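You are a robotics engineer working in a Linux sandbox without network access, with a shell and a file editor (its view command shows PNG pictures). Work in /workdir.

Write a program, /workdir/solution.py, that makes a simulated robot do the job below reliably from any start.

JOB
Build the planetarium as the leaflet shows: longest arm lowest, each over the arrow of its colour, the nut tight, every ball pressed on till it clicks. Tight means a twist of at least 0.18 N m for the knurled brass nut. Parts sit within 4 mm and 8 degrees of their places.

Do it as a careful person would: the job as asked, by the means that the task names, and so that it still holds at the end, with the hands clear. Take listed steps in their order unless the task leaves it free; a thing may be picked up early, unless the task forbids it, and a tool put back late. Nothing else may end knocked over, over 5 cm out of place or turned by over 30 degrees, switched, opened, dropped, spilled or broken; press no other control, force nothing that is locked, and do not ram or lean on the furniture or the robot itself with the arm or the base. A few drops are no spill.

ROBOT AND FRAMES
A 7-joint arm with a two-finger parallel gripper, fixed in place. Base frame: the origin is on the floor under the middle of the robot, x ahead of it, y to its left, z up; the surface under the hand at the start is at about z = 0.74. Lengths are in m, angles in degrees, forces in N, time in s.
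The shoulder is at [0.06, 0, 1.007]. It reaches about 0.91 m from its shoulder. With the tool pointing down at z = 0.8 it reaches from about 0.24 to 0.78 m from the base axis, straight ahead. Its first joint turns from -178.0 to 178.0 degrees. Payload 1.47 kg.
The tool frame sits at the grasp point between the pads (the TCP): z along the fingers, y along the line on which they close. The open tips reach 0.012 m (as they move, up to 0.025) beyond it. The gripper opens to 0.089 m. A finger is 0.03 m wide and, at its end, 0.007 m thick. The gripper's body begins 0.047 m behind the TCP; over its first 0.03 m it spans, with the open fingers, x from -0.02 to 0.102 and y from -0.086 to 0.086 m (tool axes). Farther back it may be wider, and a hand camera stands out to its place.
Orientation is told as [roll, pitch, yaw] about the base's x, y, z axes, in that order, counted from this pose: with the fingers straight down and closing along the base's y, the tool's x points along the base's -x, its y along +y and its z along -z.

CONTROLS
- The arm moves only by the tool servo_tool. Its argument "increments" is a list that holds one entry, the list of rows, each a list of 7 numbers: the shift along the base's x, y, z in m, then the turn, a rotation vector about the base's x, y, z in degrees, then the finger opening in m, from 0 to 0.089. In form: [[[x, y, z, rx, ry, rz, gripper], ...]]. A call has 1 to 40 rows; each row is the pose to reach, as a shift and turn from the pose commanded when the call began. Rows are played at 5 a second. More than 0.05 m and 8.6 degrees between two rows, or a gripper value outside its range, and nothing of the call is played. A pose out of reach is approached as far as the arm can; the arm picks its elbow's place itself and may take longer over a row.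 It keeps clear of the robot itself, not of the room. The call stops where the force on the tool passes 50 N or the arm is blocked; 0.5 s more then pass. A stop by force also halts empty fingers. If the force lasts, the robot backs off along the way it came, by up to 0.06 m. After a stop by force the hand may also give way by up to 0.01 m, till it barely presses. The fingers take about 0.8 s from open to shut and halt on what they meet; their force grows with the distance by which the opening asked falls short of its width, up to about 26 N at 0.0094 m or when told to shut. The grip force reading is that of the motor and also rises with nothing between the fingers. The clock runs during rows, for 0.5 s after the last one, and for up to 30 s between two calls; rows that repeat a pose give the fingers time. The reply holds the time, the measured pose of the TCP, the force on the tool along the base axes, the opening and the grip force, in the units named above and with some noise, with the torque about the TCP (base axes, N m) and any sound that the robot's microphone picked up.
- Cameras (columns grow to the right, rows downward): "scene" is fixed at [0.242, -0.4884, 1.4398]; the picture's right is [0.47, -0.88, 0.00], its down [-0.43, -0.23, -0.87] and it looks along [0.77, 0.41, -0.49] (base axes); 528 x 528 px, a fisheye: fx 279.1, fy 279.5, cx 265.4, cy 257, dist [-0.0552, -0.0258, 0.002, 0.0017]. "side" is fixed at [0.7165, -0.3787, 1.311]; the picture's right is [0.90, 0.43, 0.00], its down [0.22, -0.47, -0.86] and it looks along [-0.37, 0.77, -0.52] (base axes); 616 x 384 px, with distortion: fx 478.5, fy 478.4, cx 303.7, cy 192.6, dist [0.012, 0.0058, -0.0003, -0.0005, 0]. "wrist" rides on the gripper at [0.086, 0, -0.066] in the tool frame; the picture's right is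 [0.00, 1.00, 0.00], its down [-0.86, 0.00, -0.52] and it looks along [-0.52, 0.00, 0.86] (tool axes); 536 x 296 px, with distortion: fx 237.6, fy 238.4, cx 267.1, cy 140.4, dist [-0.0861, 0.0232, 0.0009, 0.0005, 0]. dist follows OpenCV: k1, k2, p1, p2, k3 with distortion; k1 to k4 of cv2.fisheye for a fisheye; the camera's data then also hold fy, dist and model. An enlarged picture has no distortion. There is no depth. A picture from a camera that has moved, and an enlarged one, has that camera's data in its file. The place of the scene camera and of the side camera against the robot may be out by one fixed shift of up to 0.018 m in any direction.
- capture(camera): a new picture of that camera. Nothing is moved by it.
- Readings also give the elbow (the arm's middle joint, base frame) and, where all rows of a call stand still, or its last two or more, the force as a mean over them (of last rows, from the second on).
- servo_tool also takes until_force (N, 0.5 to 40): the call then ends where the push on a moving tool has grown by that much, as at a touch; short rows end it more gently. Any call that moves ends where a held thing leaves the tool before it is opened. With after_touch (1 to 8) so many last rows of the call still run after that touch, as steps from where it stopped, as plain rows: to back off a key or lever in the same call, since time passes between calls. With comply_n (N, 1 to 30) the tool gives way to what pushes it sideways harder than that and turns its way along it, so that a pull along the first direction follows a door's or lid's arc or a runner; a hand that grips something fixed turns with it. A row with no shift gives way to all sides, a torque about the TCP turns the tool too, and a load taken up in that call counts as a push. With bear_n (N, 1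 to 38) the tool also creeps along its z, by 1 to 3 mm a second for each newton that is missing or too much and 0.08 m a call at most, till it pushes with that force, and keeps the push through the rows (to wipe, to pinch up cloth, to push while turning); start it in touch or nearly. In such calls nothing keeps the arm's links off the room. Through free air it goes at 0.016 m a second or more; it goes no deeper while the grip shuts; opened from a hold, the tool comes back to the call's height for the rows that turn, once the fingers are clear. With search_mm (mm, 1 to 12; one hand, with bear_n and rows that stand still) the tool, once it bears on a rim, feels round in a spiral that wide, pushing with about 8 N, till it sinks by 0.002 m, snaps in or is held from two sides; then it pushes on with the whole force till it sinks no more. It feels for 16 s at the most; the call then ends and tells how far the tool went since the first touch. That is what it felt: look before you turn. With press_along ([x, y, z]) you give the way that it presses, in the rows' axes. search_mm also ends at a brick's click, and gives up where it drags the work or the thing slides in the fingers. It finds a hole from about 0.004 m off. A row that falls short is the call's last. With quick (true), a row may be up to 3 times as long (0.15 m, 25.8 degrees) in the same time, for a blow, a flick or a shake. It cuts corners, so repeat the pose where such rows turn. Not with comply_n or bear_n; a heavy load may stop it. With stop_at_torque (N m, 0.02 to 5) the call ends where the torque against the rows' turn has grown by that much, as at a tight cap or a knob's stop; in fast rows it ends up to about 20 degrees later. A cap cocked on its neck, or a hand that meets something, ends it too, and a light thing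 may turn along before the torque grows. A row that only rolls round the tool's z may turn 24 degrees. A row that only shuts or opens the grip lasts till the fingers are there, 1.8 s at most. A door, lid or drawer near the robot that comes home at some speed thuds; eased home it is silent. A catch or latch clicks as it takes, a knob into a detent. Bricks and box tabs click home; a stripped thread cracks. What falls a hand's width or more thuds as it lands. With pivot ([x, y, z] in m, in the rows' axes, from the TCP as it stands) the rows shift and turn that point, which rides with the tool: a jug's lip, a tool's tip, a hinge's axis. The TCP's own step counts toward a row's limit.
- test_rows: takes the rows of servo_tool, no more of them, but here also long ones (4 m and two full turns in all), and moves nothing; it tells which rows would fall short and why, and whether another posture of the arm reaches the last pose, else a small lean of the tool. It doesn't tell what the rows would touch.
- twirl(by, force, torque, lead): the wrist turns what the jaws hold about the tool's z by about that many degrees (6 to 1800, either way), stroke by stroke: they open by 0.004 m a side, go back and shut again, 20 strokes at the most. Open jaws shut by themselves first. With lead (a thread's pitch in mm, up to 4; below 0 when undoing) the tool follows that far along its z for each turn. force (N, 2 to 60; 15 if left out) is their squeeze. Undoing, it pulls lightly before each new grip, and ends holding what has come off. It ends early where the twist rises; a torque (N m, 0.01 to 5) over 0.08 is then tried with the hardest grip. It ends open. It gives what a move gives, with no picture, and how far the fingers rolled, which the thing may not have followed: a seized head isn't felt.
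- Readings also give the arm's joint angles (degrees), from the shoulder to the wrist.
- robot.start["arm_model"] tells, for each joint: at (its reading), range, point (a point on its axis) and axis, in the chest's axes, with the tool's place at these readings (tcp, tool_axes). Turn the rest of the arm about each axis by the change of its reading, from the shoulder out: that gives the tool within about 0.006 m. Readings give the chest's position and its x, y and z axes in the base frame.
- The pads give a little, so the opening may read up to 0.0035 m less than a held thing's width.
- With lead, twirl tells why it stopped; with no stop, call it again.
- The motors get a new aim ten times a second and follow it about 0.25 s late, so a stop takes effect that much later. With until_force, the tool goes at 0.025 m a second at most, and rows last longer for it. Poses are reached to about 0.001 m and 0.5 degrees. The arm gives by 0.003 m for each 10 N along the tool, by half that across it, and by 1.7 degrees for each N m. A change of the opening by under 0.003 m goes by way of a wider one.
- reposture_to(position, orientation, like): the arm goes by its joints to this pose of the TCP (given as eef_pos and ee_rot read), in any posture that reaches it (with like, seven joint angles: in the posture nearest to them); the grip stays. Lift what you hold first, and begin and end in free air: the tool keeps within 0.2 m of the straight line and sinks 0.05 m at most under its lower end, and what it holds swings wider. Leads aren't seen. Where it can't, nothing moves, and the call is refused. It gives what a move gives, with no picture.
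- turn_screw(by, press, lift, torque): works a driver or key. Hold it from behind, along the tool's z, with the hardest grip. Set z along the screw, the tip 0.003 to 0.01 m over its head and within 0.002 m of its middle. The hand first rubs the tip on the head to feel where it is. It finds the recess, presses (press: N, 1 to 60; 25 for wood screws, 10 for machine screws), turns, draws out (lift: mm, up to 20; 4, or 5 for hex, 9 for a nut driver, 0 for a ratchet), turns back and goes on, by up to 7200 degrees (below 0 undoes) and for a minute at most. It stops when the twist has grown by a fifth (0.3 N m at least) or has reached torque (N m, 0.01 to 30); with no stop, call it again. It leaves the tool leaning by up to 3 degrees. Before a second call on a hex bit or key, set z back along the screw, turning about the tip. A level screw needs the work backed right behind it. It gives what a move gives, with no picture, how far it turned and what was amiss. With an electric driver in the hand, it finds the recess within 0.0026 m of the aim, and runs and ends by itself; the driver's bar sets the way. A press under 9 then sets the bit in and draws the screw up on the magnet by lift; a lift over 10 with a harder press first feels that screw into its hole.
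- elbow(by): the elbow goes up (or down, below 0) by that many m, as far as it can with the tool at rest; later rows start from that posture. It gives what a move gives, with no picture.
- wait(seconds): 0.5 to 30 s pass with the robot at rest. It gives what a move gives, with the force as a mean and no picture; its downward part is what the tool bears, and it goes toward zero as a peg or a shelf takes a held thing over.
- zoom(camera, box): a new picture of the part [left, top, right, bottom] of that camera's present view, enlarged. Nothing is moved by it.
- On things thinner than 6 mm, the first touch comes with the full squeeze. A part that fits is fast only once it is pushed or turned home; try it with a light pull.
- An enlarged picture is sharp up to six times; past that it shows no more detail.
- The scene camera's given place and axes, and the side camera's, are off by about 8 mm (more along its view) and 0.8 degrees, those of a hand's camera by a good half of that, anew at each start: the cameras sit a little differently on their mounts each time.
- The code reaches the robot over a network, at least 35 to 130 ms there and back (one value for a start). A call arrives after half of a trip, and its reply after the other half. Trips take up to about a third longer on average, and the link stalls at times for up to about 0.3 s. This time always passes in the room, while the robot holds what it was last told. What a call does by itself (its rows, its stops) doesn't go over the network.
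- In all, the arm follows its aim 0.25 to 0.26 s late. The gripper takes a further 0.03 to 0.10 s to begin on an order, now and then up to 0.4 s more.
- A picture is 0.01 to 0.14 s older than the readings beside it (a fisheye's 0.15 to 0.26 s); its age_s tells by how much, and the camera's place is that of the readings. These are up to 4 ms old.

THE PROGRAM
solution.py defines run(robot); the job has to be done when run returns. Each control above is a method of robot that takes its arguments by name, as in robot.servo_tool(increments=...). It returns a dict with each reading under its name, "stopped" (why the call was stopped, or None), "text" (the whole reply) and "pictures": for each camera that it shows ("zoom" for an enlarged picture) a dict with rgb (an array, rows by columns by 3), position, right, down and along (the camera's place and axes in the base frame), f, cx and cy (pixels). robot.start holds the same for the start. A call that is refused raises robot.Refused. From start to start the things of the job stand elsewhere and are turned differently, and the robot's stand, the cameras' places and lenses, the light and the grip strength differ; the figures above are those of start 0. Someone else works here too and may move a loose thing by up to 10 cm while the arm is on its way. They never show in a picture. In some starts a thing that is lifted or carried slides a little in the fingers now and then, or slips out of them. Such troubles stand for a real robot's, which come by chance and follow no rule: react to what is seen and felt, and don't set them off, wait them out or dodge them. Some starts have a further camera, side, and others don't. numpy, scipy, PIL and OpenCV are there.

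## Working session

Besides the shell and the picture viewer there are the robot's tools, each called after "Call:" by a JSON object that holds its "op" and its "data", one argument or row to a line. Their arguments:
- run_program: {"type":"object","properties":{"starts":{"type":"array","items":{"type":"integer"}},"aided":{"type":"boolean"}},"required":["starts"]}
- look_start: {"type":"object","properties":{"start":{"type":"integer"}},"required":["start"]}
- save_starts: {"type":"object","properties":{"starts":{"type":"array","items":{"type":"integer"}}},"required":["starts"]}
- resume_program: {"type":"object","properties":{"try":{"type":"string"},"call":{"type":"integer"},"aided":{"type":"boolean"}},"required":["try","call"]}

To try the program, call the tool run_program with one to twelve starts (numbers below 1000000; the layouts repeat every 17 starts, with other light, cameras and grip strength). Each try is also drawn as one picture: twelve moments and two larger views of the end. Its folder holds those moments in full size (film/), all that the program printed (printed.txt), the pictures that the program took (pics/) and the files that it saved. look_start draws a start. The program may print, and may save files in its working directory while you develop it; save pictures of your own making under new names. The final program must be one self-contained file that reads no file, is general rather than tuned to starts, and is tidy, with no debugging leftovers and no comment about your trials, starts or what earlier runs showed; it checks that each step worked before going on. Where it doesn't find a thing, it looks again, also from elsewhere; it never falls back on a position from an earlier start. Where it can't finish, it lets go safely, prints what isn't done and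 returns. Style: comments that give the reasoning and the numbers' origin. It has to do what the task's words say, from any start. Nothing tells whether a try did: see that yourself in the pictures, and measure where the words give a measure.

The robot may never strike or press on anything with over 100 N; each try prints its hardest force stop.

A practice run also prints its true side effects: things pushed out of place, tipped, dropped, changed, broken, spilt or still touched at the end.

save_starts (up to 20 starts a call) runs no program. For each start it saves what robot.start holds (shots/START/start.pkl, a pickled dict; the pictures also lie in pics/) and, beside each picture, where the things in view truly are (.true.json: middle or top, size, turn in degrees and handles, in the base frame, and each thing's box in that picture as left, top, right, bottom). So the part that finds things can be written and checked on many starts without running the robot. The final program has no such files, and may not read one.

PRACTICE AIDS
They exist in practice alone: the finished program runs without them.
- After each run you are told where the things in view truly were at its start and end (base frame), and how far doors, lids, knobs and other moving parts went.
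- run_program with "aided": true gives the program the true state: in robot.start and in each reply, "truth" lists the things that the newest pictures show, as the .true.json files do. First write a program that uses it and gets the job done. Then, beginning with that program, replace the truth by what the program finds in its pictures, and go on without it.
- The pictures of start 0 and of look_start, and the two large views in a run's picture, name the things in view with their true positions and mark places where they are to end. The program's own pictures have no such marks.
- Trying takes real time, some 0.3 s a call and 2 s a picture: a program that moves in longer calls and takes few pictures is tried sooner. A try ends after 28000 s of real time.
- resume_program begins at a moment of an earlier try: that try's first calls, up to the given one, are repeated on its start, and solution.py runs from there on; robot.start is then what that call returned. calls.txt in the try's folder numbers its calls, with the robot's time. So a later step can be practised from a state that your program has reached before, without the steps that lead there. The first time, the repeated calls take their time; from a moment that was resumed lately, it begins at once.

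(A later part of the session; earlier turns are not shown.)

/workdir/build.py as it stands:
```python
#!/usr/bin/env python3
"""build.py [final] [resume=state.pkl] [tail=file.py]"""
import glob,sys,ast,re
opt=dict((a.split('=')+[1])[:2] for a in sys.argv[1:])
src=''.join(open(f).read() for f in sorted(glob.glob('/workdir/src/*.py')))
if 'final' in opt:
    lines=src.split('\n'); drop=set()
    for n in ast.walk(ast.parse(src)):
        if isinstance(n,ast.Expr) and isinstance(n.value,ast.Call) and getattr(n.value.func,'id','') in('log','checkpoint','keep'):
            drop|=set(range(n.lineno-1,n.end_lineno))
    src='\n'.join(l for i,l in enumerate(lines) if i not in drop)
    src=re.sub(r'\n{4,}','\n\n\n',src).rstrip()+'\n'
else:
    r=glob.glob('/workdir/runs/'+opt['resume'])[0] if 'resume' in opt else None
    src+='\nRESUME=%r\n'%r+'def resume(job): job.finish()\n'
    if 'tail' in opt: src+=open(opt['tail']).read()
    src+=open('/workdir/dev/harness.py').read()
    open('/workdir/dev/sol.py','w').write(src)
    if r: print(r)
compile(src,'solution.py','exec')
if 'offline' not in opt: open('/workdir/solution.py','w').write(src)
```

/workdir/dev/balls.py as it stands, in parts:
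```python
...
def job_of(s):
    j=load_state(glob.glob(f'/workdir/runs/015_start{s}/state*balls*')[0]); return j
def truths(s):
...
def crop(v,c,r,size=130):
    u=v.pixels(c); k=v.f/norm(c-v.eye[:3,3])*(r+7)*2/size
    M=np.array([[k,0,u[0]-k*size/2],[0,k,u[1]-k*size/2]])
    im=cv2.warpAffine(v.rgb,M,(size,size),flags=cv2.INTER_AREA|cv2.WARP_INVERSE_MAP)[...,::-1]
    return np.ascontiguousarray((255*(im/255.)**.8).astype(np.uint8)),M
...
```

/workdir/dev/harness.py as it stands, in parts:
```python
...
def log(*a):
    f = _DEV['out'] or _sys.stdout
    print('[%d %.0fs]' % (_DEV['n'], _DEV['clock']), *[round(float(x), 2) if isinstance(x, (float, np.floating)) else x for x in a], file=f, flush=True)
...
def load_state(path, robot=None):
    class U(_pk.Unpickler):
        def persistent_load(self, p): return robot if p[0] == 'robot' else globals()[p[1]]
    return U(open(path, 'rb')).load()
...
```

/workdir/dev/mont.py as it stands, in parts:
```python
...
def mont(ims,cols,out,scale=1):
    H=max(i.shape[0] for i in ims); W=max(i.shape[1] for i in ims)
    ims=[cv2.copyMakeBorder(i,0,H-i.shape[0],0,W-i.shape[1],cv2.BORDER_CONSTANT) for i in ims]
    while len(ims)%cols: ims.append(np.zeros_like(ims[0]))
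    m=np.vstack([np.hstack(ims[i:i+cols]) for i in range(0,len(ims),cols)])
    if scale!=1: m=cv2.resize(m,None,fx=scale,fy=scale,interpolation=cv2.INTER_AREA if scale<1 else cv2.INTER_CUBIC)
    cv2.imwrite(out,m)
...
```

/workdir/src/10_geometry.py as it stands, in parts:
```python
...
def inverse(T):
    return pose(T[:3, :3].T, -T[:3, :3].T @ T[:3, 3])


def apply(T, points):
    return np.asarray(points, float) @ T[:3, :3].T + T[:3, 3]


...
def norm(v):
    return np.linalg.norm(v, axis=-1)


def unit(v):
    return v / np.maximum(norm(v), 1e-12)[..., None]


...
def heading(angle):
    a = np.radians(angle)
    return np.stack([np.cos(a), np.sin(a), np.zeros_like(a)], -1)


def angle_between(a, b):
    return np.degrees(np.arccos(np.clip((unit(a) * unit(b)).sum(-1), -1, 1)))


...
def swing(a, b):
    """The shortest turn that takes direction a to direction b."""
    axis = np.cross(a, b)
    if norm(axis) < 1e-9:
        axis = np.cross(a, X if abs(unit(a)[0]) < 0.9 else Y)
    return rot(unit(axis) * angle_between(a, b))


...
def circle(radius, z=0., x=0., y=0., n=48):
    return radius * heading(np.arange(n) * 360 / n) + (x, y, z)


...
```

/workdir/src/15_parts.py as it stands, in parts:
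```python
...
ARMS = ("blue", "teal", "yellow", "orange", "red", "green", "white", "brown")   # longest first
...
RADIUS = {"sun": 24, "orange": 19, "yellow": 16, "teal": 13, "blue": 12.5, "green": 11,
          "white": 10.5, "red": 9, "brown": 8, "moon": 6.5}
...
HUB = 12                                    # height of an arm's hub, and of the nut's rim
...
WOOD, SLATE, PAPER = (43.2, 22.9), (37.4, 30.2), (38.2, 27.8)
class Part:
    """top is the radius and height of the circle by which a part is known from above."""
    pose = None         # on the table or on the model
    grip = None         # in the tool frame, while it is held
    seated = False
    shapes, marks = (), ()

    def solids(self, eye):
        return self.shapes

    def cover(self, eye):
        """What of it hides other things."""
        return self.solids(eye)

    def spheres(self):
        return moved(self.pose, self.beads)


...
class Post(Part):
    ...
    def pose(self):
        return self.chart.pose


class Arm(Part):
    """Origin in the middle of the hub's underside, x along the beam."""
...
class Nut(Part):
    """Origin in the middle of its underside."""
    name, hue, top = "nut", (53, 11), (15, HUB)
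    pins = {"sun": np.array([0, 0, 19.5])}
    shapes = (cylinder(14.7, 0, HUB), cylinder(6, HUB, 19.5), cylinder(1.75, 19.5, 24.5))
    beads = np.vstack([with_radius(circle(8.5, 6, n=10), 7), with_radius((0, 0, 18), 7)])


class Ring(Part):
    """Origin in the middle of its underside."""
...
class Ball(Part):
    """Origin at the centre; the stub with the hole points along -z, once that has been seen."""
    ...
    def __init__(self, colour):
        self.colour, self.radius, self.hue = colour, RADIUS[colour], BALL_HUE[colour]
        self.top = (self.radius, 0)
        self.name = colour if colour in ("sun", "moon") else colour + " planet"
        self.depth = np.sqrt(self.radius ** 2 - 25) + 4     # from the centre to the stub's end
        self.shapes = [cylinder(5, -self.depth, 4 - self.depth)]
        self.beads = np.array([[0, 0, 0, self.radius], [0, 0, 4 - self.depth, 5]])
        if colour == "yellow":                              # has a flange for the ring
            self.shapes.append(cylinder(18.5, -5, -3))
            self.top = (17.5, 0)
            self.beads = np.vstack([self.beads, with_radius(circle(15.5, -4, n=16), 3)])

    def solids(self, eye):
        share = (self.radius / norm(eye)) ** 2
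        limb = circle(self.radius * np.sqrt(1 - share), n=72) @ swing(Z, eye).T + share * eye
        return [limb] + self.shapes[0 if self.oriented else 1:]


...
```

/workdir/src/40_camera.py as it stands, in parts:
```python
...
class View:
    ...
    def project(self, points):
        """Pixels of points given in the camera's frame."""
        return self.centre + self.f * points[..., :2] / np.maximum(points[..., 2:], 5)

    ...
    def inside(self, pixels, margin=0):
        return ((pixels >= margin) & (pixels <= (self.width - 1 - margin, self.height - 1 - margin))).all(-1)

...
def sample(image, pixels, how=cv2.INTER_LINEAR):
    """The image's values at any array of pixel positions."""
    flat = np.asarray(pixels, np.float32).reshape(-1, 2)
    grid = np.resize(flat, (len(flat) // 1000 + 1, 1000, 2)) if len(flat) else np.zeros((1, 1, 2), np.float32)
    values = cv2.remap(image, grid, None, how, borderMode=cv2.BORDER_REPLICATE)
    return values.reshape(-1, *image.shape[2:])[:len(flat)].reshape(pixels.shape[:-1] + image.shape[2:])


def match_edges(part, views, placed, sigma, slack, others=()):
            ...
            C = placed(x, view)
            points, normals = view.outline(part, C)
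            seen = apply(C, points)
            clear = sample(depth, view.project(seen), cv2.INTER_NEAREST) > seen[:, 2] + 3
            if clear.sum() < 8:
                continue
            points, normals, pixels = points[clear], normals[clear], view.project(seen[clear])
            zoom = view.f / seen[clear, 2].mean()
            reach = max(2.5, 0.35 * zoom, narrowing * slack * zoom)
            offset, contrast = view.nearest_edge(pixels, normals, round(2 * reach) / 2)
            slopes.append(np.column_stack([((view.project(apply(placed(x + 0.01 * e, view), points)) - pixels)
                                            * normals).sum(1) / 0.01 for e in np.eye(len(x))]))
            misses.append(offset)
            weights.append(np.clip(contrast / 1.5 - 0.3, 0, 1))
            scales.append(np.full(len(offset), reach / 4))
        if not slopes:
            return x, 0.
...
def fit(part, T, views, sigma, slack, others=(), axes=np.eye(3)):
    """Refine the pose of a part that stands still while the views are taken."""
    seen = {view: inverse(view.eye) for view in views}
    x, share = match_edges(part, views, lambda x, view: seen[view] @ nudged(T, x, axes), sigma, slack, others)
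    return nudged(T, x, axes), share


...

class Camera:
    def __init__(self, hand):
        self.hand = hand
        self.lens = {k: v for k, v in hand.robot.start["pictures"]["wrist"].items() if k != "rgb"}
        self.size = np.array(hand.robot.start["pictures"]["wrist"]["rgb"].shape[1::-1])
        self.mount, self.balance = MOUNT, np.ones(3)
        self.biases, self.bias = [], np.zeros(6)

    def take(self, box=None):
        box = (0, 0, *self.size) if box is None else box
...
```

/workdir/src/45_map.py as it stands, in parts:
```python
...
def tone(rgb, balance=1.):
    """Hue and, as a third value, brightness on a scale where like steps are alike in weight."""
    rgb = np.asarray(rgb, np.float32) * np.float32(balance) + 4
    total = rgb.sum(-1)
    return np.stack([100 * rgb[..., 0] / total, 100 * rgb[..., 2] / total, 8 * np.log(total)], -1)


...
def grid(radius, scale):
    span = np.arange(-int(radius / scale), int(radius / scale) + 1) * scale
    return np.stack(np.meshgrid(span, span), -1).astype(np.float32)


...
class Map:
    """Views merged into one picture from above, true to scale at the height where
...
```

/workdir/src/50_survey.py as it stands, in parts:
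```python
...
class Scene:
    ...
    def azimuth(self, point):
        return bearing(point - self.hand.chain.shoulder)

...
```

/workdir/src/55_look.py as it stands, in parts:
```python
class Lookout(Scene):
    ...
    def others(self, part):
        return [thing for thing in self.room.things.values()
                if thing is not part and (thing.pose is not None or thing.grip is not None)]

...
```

View /workdir/v/a.png

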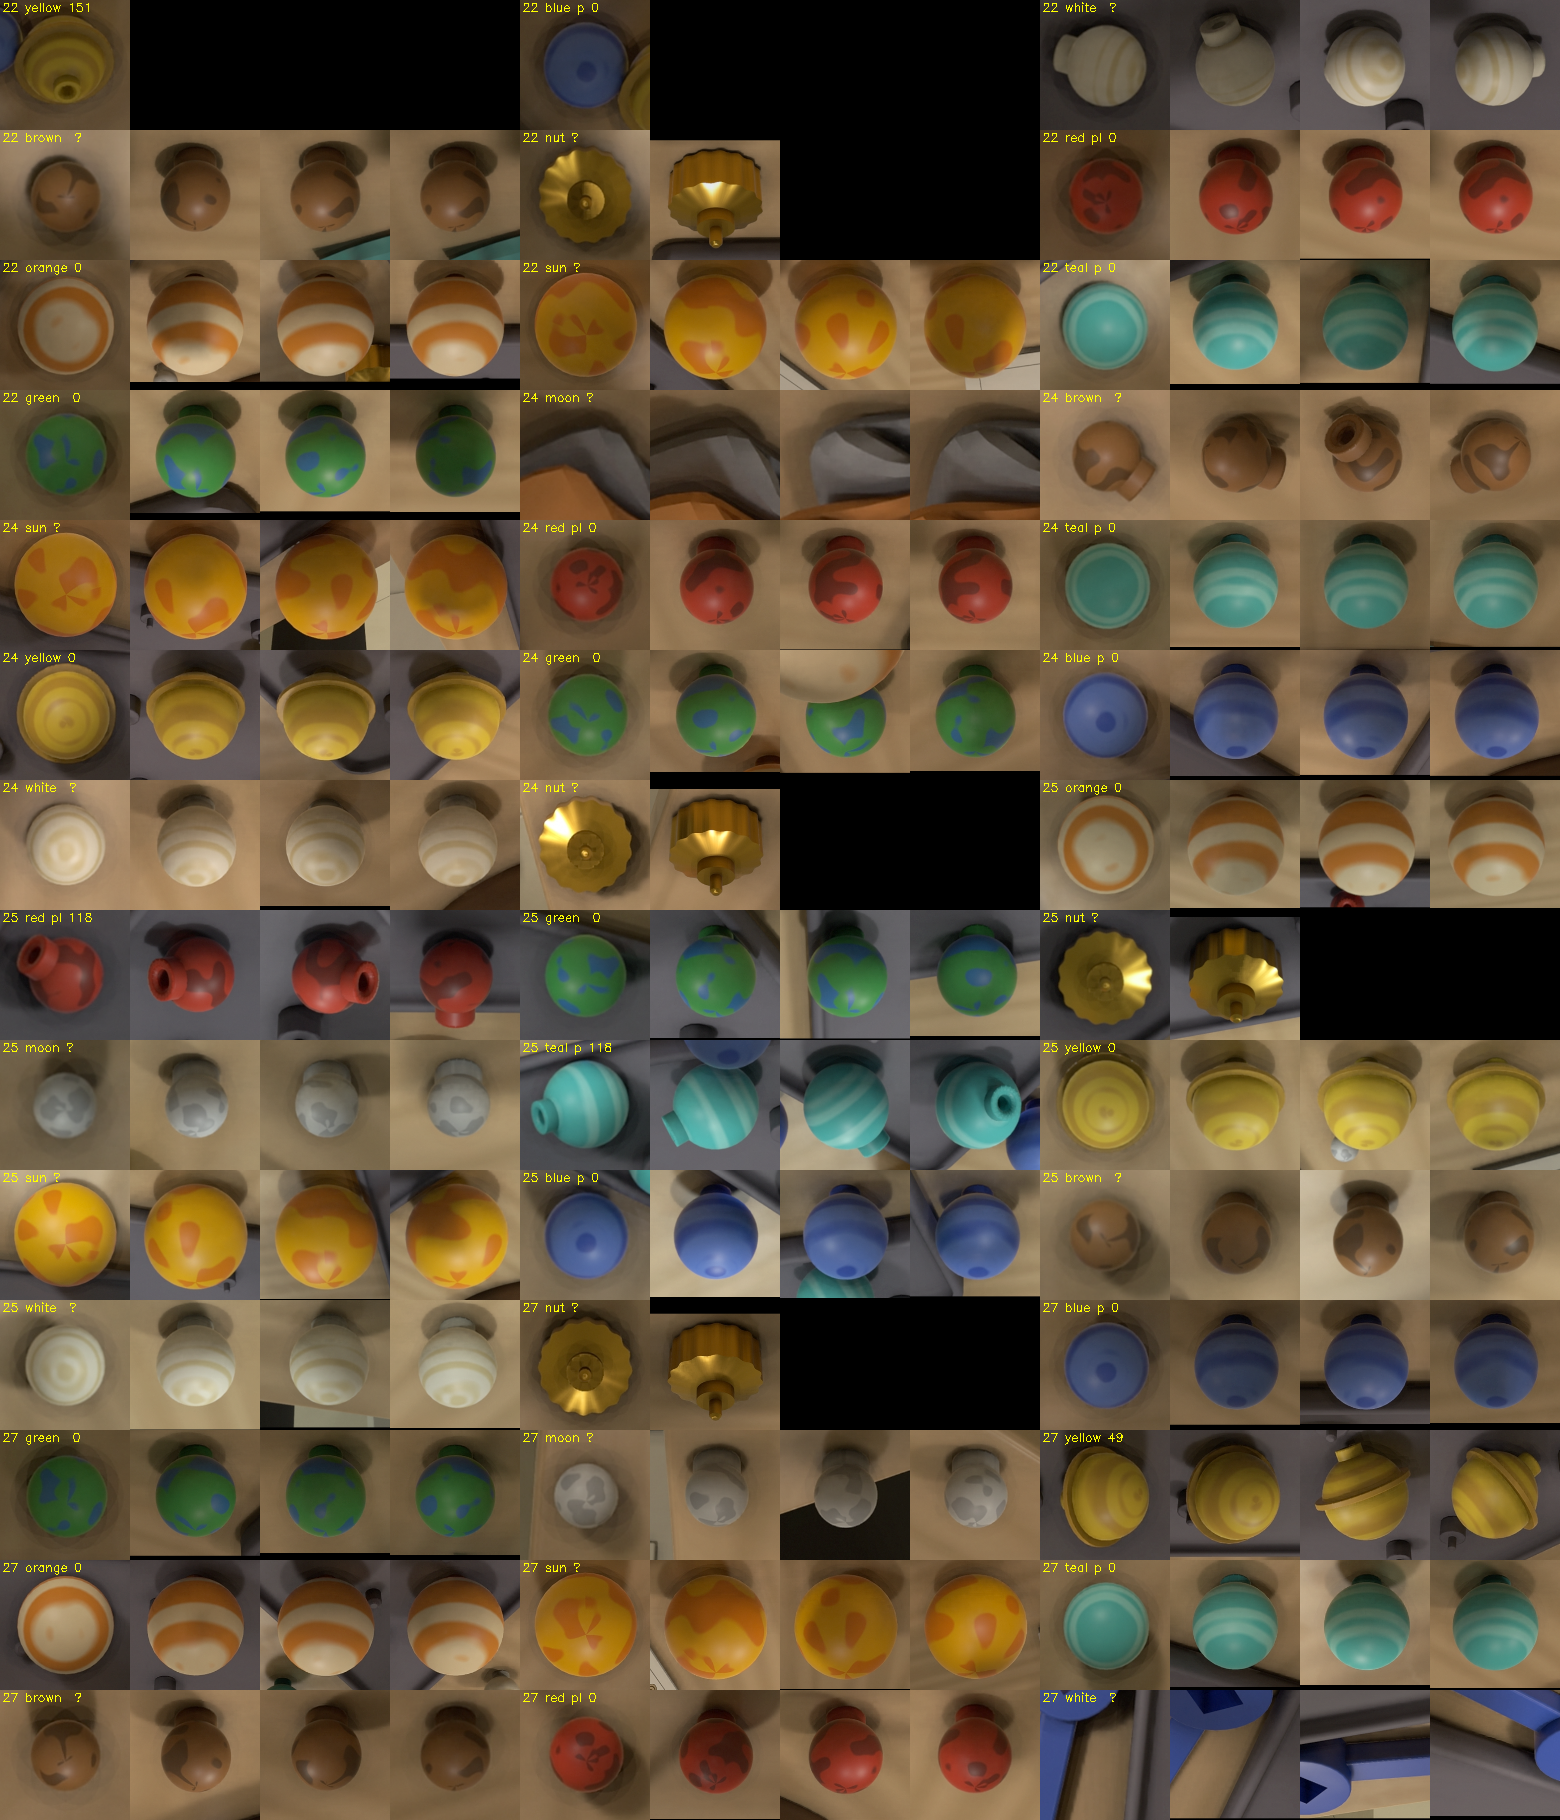

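```bash
cd /workdir && python3 - <<'E'
p='src/15_parts.py'; s=open(p).read()
s=s.replace('''    shapes, marks = (), ()
''','''    shapes, marks = (), ()
    roughness = 0.7     # how far its edges may lie off those of the model, in a good fit
''')
s=s.replace('''name, hue, top = "nut", (53, 11), (15, HUB)
''','''name, hue, top, roughness = "nut", (53, 11), (15, HUB), 1.6     # it is fluted
''')
s=s.replace("return [limb] + self.shapes[0 if self.oriented else 1:]","return [limb] + self.shapes * self.oriented")
open(p,'w').write(s)
p='src/40_camera.py'; s=open(p).read()
s=s.replace("max(2.5, 0.35 * zoom, narrowing","max(2.5, part.roughness * zoom, narrowing")
s=s.replace('''class Camera:
''','''def directions(spacing, about=Z, within=180):
    """Evenly spread directions, about spacing degrees apart, in a cone."""
    share = (1 - np.cos(np.radians(within))) / 2
    k = np.arange(int(41253 * share / spacing ** 2)) + 0.5
    z = 1 - 2 * share * k / len(k)
    return (heading(137.508 * k) * np.sqrt(1 - z ** 2)[:, None] + z[:, None] * Z) @ swing(Z, about).T


def stub_evidence(ball, view, centre, ways, others=()):
    """For each way in which a ball's stub might point (in the camera's frame, like the centre):
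    the mm of its outline that show as edges in the view, less those that should and don't."""
    zoom = view.f / centre[2]
    image = cv2.GaussianBlur(np.log(view.rgb + np.float32(8)), (0, 0), max(0.8, 0.3 * zoom))
    image = 2.5 * image - 1.5 * image.mean(-1, keepdims=True)       # hue counts more than brightness
    gy, gx = (zoom * g for g in np.gradient(image, axis=(0, 1)))
    change = np.stack([(gx * gx).mean(-1), (gx * gy).mean(-1), (gy * gy).mean(-1)], -1)
    depths, eye = view.depths(others), unit(-centre)
    evidence = []
    for way in np.array_split(ways[:, None], len(ways) // 1500 + 1):
        aside = unit(np.cross(way, eye + 1e-6))
        nearer, facing = np.cross(aside, way), way @ eye
        pieces = []     # points from the centre, their stretch of outline, whether the stub itself shows them
        for radius, out, n, faces in [(5, ball.depth, 24, 0), (2.2, ball.depth, 12, 0.3)] + ball.flange:
            cos, sin = heading(np.arange(n) * 360 / n).T[:2, :, None]
            shown = (facing > faces) | ((sin.T > 0) & (faces == 0))
            pieces.append((out * way + radius * (cos * aside + sin * nearer),
                           (cos * nearer - sin * aside) * 2 * np.pi * radius / n, shown))
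        for side in (5, -5):
            points = (ball.depth - np.arange(0.5, 4)[:, None]) * way + side * aside
            pieces.append((points, way + 0 * points, np.ones(points.shape[:2], bool)))
        points, stretch, shown = (np.concatenate(part, 1) for part in zip(*pieces))
        # The ball hides what is behind it, and its own limb proves nothing.
        sight = unit(centre + points)
        off_limb = norm(np.cross(centre, sight)) - ball.radius
        shown &= (off_limb > 0.7) | ((off_limb < -0.7) & ((points * sight).sum(-1) < 0))
        pixels = view.project(centre + points)
        shown &= view.inside(pixels, 2) & (sample(depths, pixels, cv2.INTER_NEAREST) > centre[2] + points[..., 2])
        tangent = (view.project(centre + points + stretch) - pixels) / zoom
        (tx, ty), (xx, xy, yy) = np.moveaxis(unit(tangent), -1, 0), np.moveaxis(sample(change, pixels), -1, 0)
        along = xx * tx * tx + 2 * xy * tx * ty + yy * ty * ty
        across = xx + yy - along
        evidence.append((shown * norm(tangent) * (across / (across + 5 * along + 0.03) - 0.4)).sum(1))
    return np.concatenate(evidence)


class Camera:
''')
open(p,'w').write(s)
p='src/15_parts.py'; s=open(p).read()
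s=s.replace('''        if colour == "yellow":                              # has a flange for the ring
''','''        self.flange = []
        if colour == "yellow":                              # has a flange for the ring
            self.flange = [(18.5, 4, 60, -2)]
''')
open(p,'w').write(s)
E
python3 build.py offline; cd dev; cat > t.py <<'E'
from balls import *
import time
sol.log=lambda *a:None
ims=[]
for s in map(int,sys.argv[1:]):
    j=job_of(s); T=truths(s); out=[]
    for name,views in j.data.items():
        p=j.room.things[name]; t=T.get(name)
        if isinstance(p,Ball): p.flange=Ball(p.colour).flange
        P,sh=fit(p,p.pose,views,(3,3,3,.01,.01,.01),3,j.others(p))
        sh0=fit(p,P,views[:1],(3,3,1,.01,.01,.01),3,j.others(p))[1]
        if not isinstance(p,Ball): out.append('nut %.2f/%.2f'%(sh0,sh)); continue
        t0=time.time()
        ways=directions(np.degrees(0.6/p.depth))
        ev=[stub_evidence(p,v,apply(inverse(v.eye),P[:3,3]),ways@v.eye[:3,:3],j.others(p)) for v in views]
        E=sum(ev); b=E.argmax(); alt=E[angle_between(ways,ways[b])>25].max(); tilt=angle_between(ways[b],-Z)
        out.append('%s %.2f/%.2f t%s>%.0f %.0f/%.0f'%(name[:3],sh0,sh,t['tilt'] if t else '?',tilt,E[b],alt))
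        if tilt>8 and sh0>.5:
            p.oriented=True; Q=pose(swing(-Z,ways[b]),P[:3,3])
            for i in range(4):
                v=views[min(i,len(views)-1)]; im,M=crop(v,P[:3,3],p.radius)
                for u in (v.pixels(apply(Q,circle(5,-p.depth,n=16)))-M[:,2])/M[0,0]: im[int(np.clip(u[1]+.5,0,129)),int(np.clip(u[0]+.5,0,129))]=(255,0,255)
                ims.append(im)
    print(s,' | '.join(out))
mont(ims,8,'/workdir/v/%s.png'%sys.argv[1])
E
time (python3 t.py 19 20 21 27 > /tmp/a.txt & python3 t.py 22 24 25; wait; cat /tmp/a.txt); python3 -c "
from mont import *
mont([cv2.imread('../v/19.png'),cv2.imread('../v/22.png')],1,'../v/a.png')"
```

```text
22 yel 0.72/0.73 t151>154 36/21 | blu 1.00/1.00 t0>101 3/2 | whi 0.94/0.93 t?>68 18/7 | bro 0.93/0.94 t?>6 17/4 | nut 0.94/0.86 | red 0.93/0.97 t0>3 17/6 | ora 0.76/0.88 t0>1 11/-1 | sun 1.00/0.89 t?>21 1/1 | tea 1.00/0.92 t0>1 16/-1 | gre 0.94/0.92 t0>2 17/1
24 moo 0.37/0.31 t?>31 0/-3 | bro 0.63/0.67 t?>90 20/5 | sun 1.00/0.82 t?>10 2/2 | red 0.84/0.90 t0>1 19/5 | tea 1.00/0.86 t0>1 19/1 | yel 0.99/0.71 t0>3 115/22 | gre 0.85/0.82 t0>2 8/-2 | blu 1.00/0.92 t0>2 17/-1 | whi 0.86/0.81 t?>8 4/-1 | nut 0.91/0.92
25 ora 0.97/0.78 t0>1 9/-0 | red 0.82/0.67 t118>116 34/10 | gre 0.87/0.79 t0>2 14/4 | nut 0.95/0.82 | moo 0.97/0.75 t?>4 11/0 | tea 0.93/0.78 t118>118 32/5 | yel 1.00/0.76 t0>1 84/8 | sun 1.00/0.74 t?>43 5/5 | blu 0.90/0.81 t0>1 15/3 | bro 0.85/0.55 t?>2 13/3 | whi 0.93/0.61 t?>8 4/-2
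19 moo 0.33/0.32 t?>20 2/2 | ora 0.92/0.81 t118>119 33/3 | blu 0.96/0.83 t0>1 14/-1 | nut 0.97/0.91 | red 1.00/0.84 t0>2 19/0 | sun 1.00/0.75 t?>15 2/1 | yel 0.98/0.79 t0>2 121/25 | whi 1.00/0.88 t?>6 7/0 | tea 1.00/0.84 t0>1 15/-1 | gre 0.84/0.84 t0>2 16/2 | bro 0.85/0.76 t?>2 11/-1
20 moo 0.29/0.24 t?>132 7/1 | red 0.89/0.81 t0>1 17/-0 | whi 1.00/0.95 t?>2 17/-2 | gre 0.91/0.91 t0>2 16/0 | blu 1.00/0.99 t0>1 16/-1 | yel 1.00/0.81 t0>2 79/6 | tea 1.00/0.92 t0>1 13/1 | sun 1.00/0.95 t?>6 2/-1 | bro 1.00/0.86 t?>1 14/1 | nut 0.90/0.92
21 nut 0.96/0.91 | tea 1.00/0.85 t0>2 14/-1 | bro 0.73/0.75 t?>1 15/3 | whi 1.00/0.74 t?>1 9/-1 | red 0.90/0.67 t0>6 6/-0 | gre 0.96/0.82 t0>3 15/1 | blu 1.00/0.70 t63>60 14/6 | moo 1.00/0.63 t?>17 4/2 | sun 1.00/0.86 t?>92 15/3 | yel 1.00/0.73 t0>1 83/12
27 nut 0.95/0.92 | blu 1.00/0.86 t0>1 18/0 | gre 0.81/0.90 t0>1 18/3 | moo 1.00/0.90 t?>4 8/1 | yel 0.72/0.81 t49>49 106/4 | ora 1.00/0.97 t0>1 7/-1 | sun 1.00/0.88 t?>17 2/1 | tea 1.00/0.91 t0>1 16/-0 | bro 0.96/0.92 t?>1 18/1 | red 0.93/0.91 t0>2 17/-1 | whi 0.32/0.16 t?>24 1/0
real	1m6.636s
user	1m49.605s
sys	0m2.590s
```

View /workdir/v/a.png

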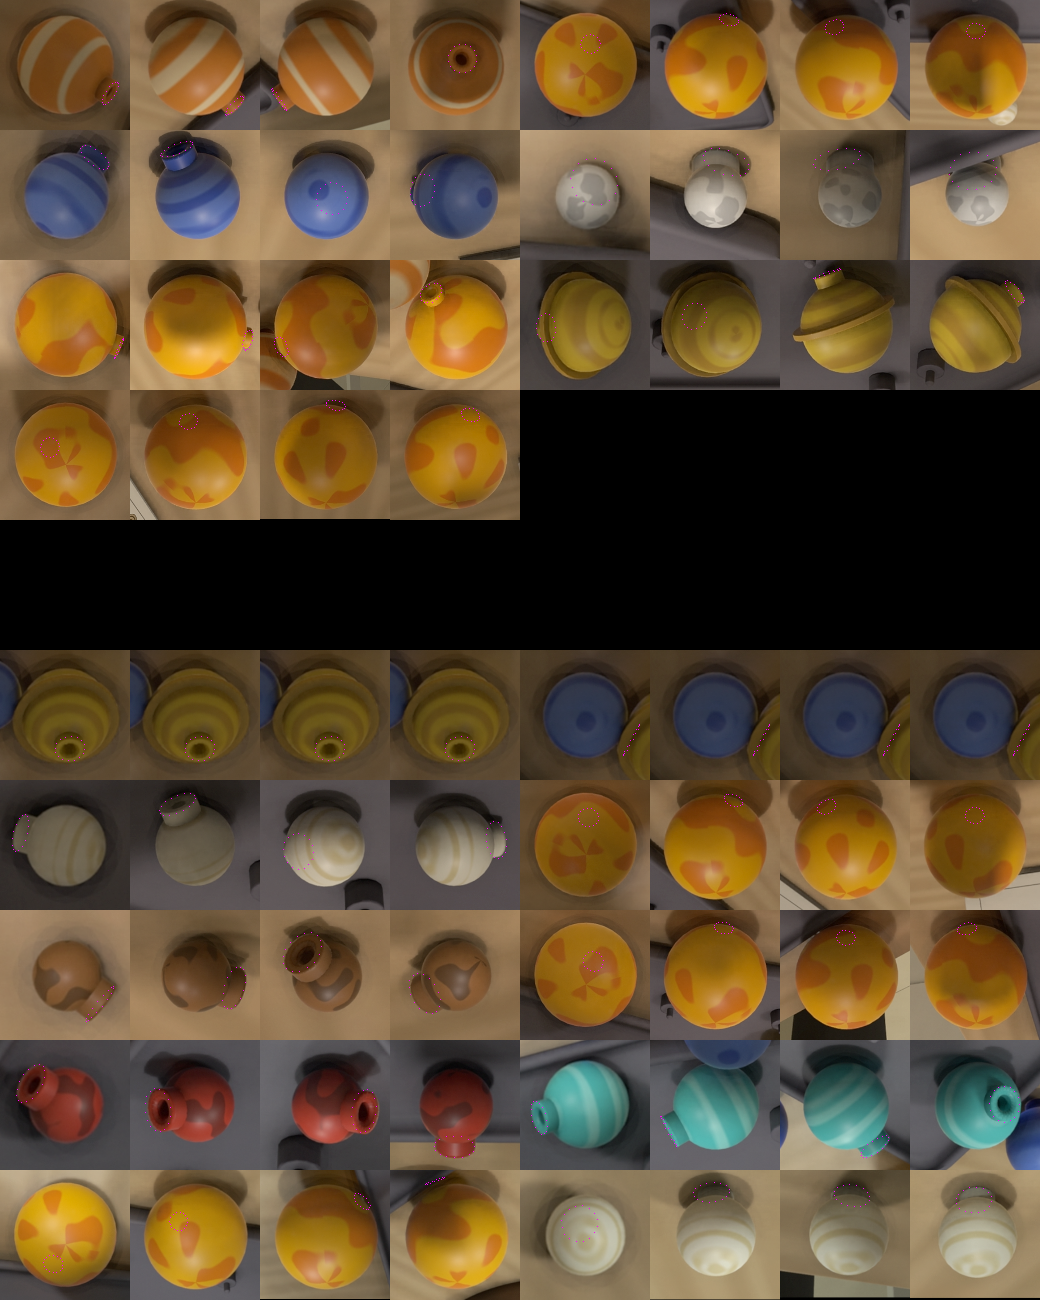

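```bash
cd /workdir/dev && cat > t.py <<'E'
from balls import *
from scipy.cluster.vq import kmeans2
H={}
for s in (19,20,21,22,24,25,27):
    j=job_of(s)
    for name,views in j.data.items():
        p=j.room.things[name]
        if (s,name) in ((19,'moon'),(20,'moon'),(24,'moon'),(27,'white planet')): continue
        v=views[0]; c=apply(p.pose,p.top[1]*Z); u=v.pixels(c); r=.85*p.top[0]*v.f/norm(c-v.eye[:3,3])
        g=grid(r,1.5); g=g[norm(g)<r]; t=tone(sample(cv2.GaussianBlur(v.rgb,(0,0),1.5),u+g),j.camera.balance)
        away=norm(t[:,:2]-PAPER) if 'green' not in name else -t[:,1]
        o=np.argsort(away); n=len(o)
        H.setdefault(name,[]).append(np.r_[t[o[n//20:n//5],:2].mean(0),t[o[-n//3:-n//20],:2].mean(0),t[:,:2].mean(0)])
for k,v in H.items(): print(k,np.mean(v,0).round(1),np.std(v,0).round(1))
E
python3 t.py; cat > maps.py <<'E'
from sol import *
import glob
def scene_of(s):
    sc=load_state(sorted(glob.glob(f'/workdir/runs/*_start{s}/state*views*'))[-1])
    sc.arms={c:Arm(c) for c in ARMS}; sc.balls={c:Ball(c) for c in RADIUS}; sc.nut,sc.ring=Nut(),Ring()
    sc.parts = [*sc.arms.values(), sc.nut, *sc.balls.values(), sc.ring]
    sc.room.things = {thing.name: thing for thing in [sc.chart, sc.post] + sc.parts}; sc.room.trays=[]
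    return sc
def map_of(sc,hiding=()):
    pts=np.vstack([sc.hand.chain.shoulder+r*heading(sc.azimuth(sc.chart.pose[:3,3])+np.arange(-80,81,5.)) for r in (150,950)])
    return Map(sc.views,sc.room.table+11,pts.min(0),pts.max(0),hiding)
def rgb_of(m):
    t=m.tones; tot=np.exp(t[...,2]/8)/100
    return np.clip(np.dstack([t[...,1]*tot,(100-t[...,0]-t[...,1])*tot,t[...,0]*tot]),0,255).astype(np.uint8)
E
cat > t2.py <<'E'
from maps import *
from mont import mont
ims=[]
for s in (19,20,24,27):
    sc=scene_of(s); m=map_of(sc); im=rgb_of(m); c=sc.chart.pose[:3,3]; az=sc.azimuth(c)
    mid=sc.hand.chain.shoulder+640*heading(az-30); u=m.pixels(mid).astype(int)
    im=cv2.copyMakeBorder(im,300,300,300,300,0)[u[1]+300-230:u[1]+300+230,u[0]+300-230:u[0]+300+230]
    ims.append((255*(im[::-1]/255.)**.8).astype(np.uint8))
mont(ims,2,'../v/a.png',1.3)
E
python3 t2.py
```

```text
orange planet [42.6 23.2 57.7 10.9 50.  17.3] [1.3 1.4 0.9 0.9 2.8 2.5]
blue planet [26.9 42.9 24.4 46.3 25.4 44.9] [0.8 1.  0.6 1.  0.7 1. ]
nut [51.6 11.1 55.3  7.4 53.8  9. ] [1.3 1.  0.7 0.6 0.8 0.8]
red planet [60.5 16.5 67.8 12.2 64.8 14. ] [1.2 1.  1.  0.8 1.1 0.9]
sun [56.9  8.4 61.   4.6 59.2  5.9] [0.8 0.7 0.6 0.7 0.3 0.3]
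yellow planet [50.3 12.1 52.1  9.8 51.4 10.7] [0.6 0.9 0.7 0.7 0.6 0.7]
white planet [39.1 26.7 41.1 24.3 40.2 25.4] [0.8 1.  0.8 0.9 0.8 1. ]
teal planet [26.2 33.7 19.9 37.2 22.2 35.9] [0.6 1.  0.7 0.8 0.6 0.9]
green planet [22.  40.5 27.2 21.  25.6 27. ] [0.6 0.6 0.8 0.7 0.6 0.6]
brown planet [48.4 19.5 51.9 16.  50.6 17.4] [0.6 0.8 0.3 0.4 0.4 0.5]
moon [37.7 28.9 36.4 30.3 36.9 29.7] [0.5 0.7 0.  0.2 0.2 0.4]
```

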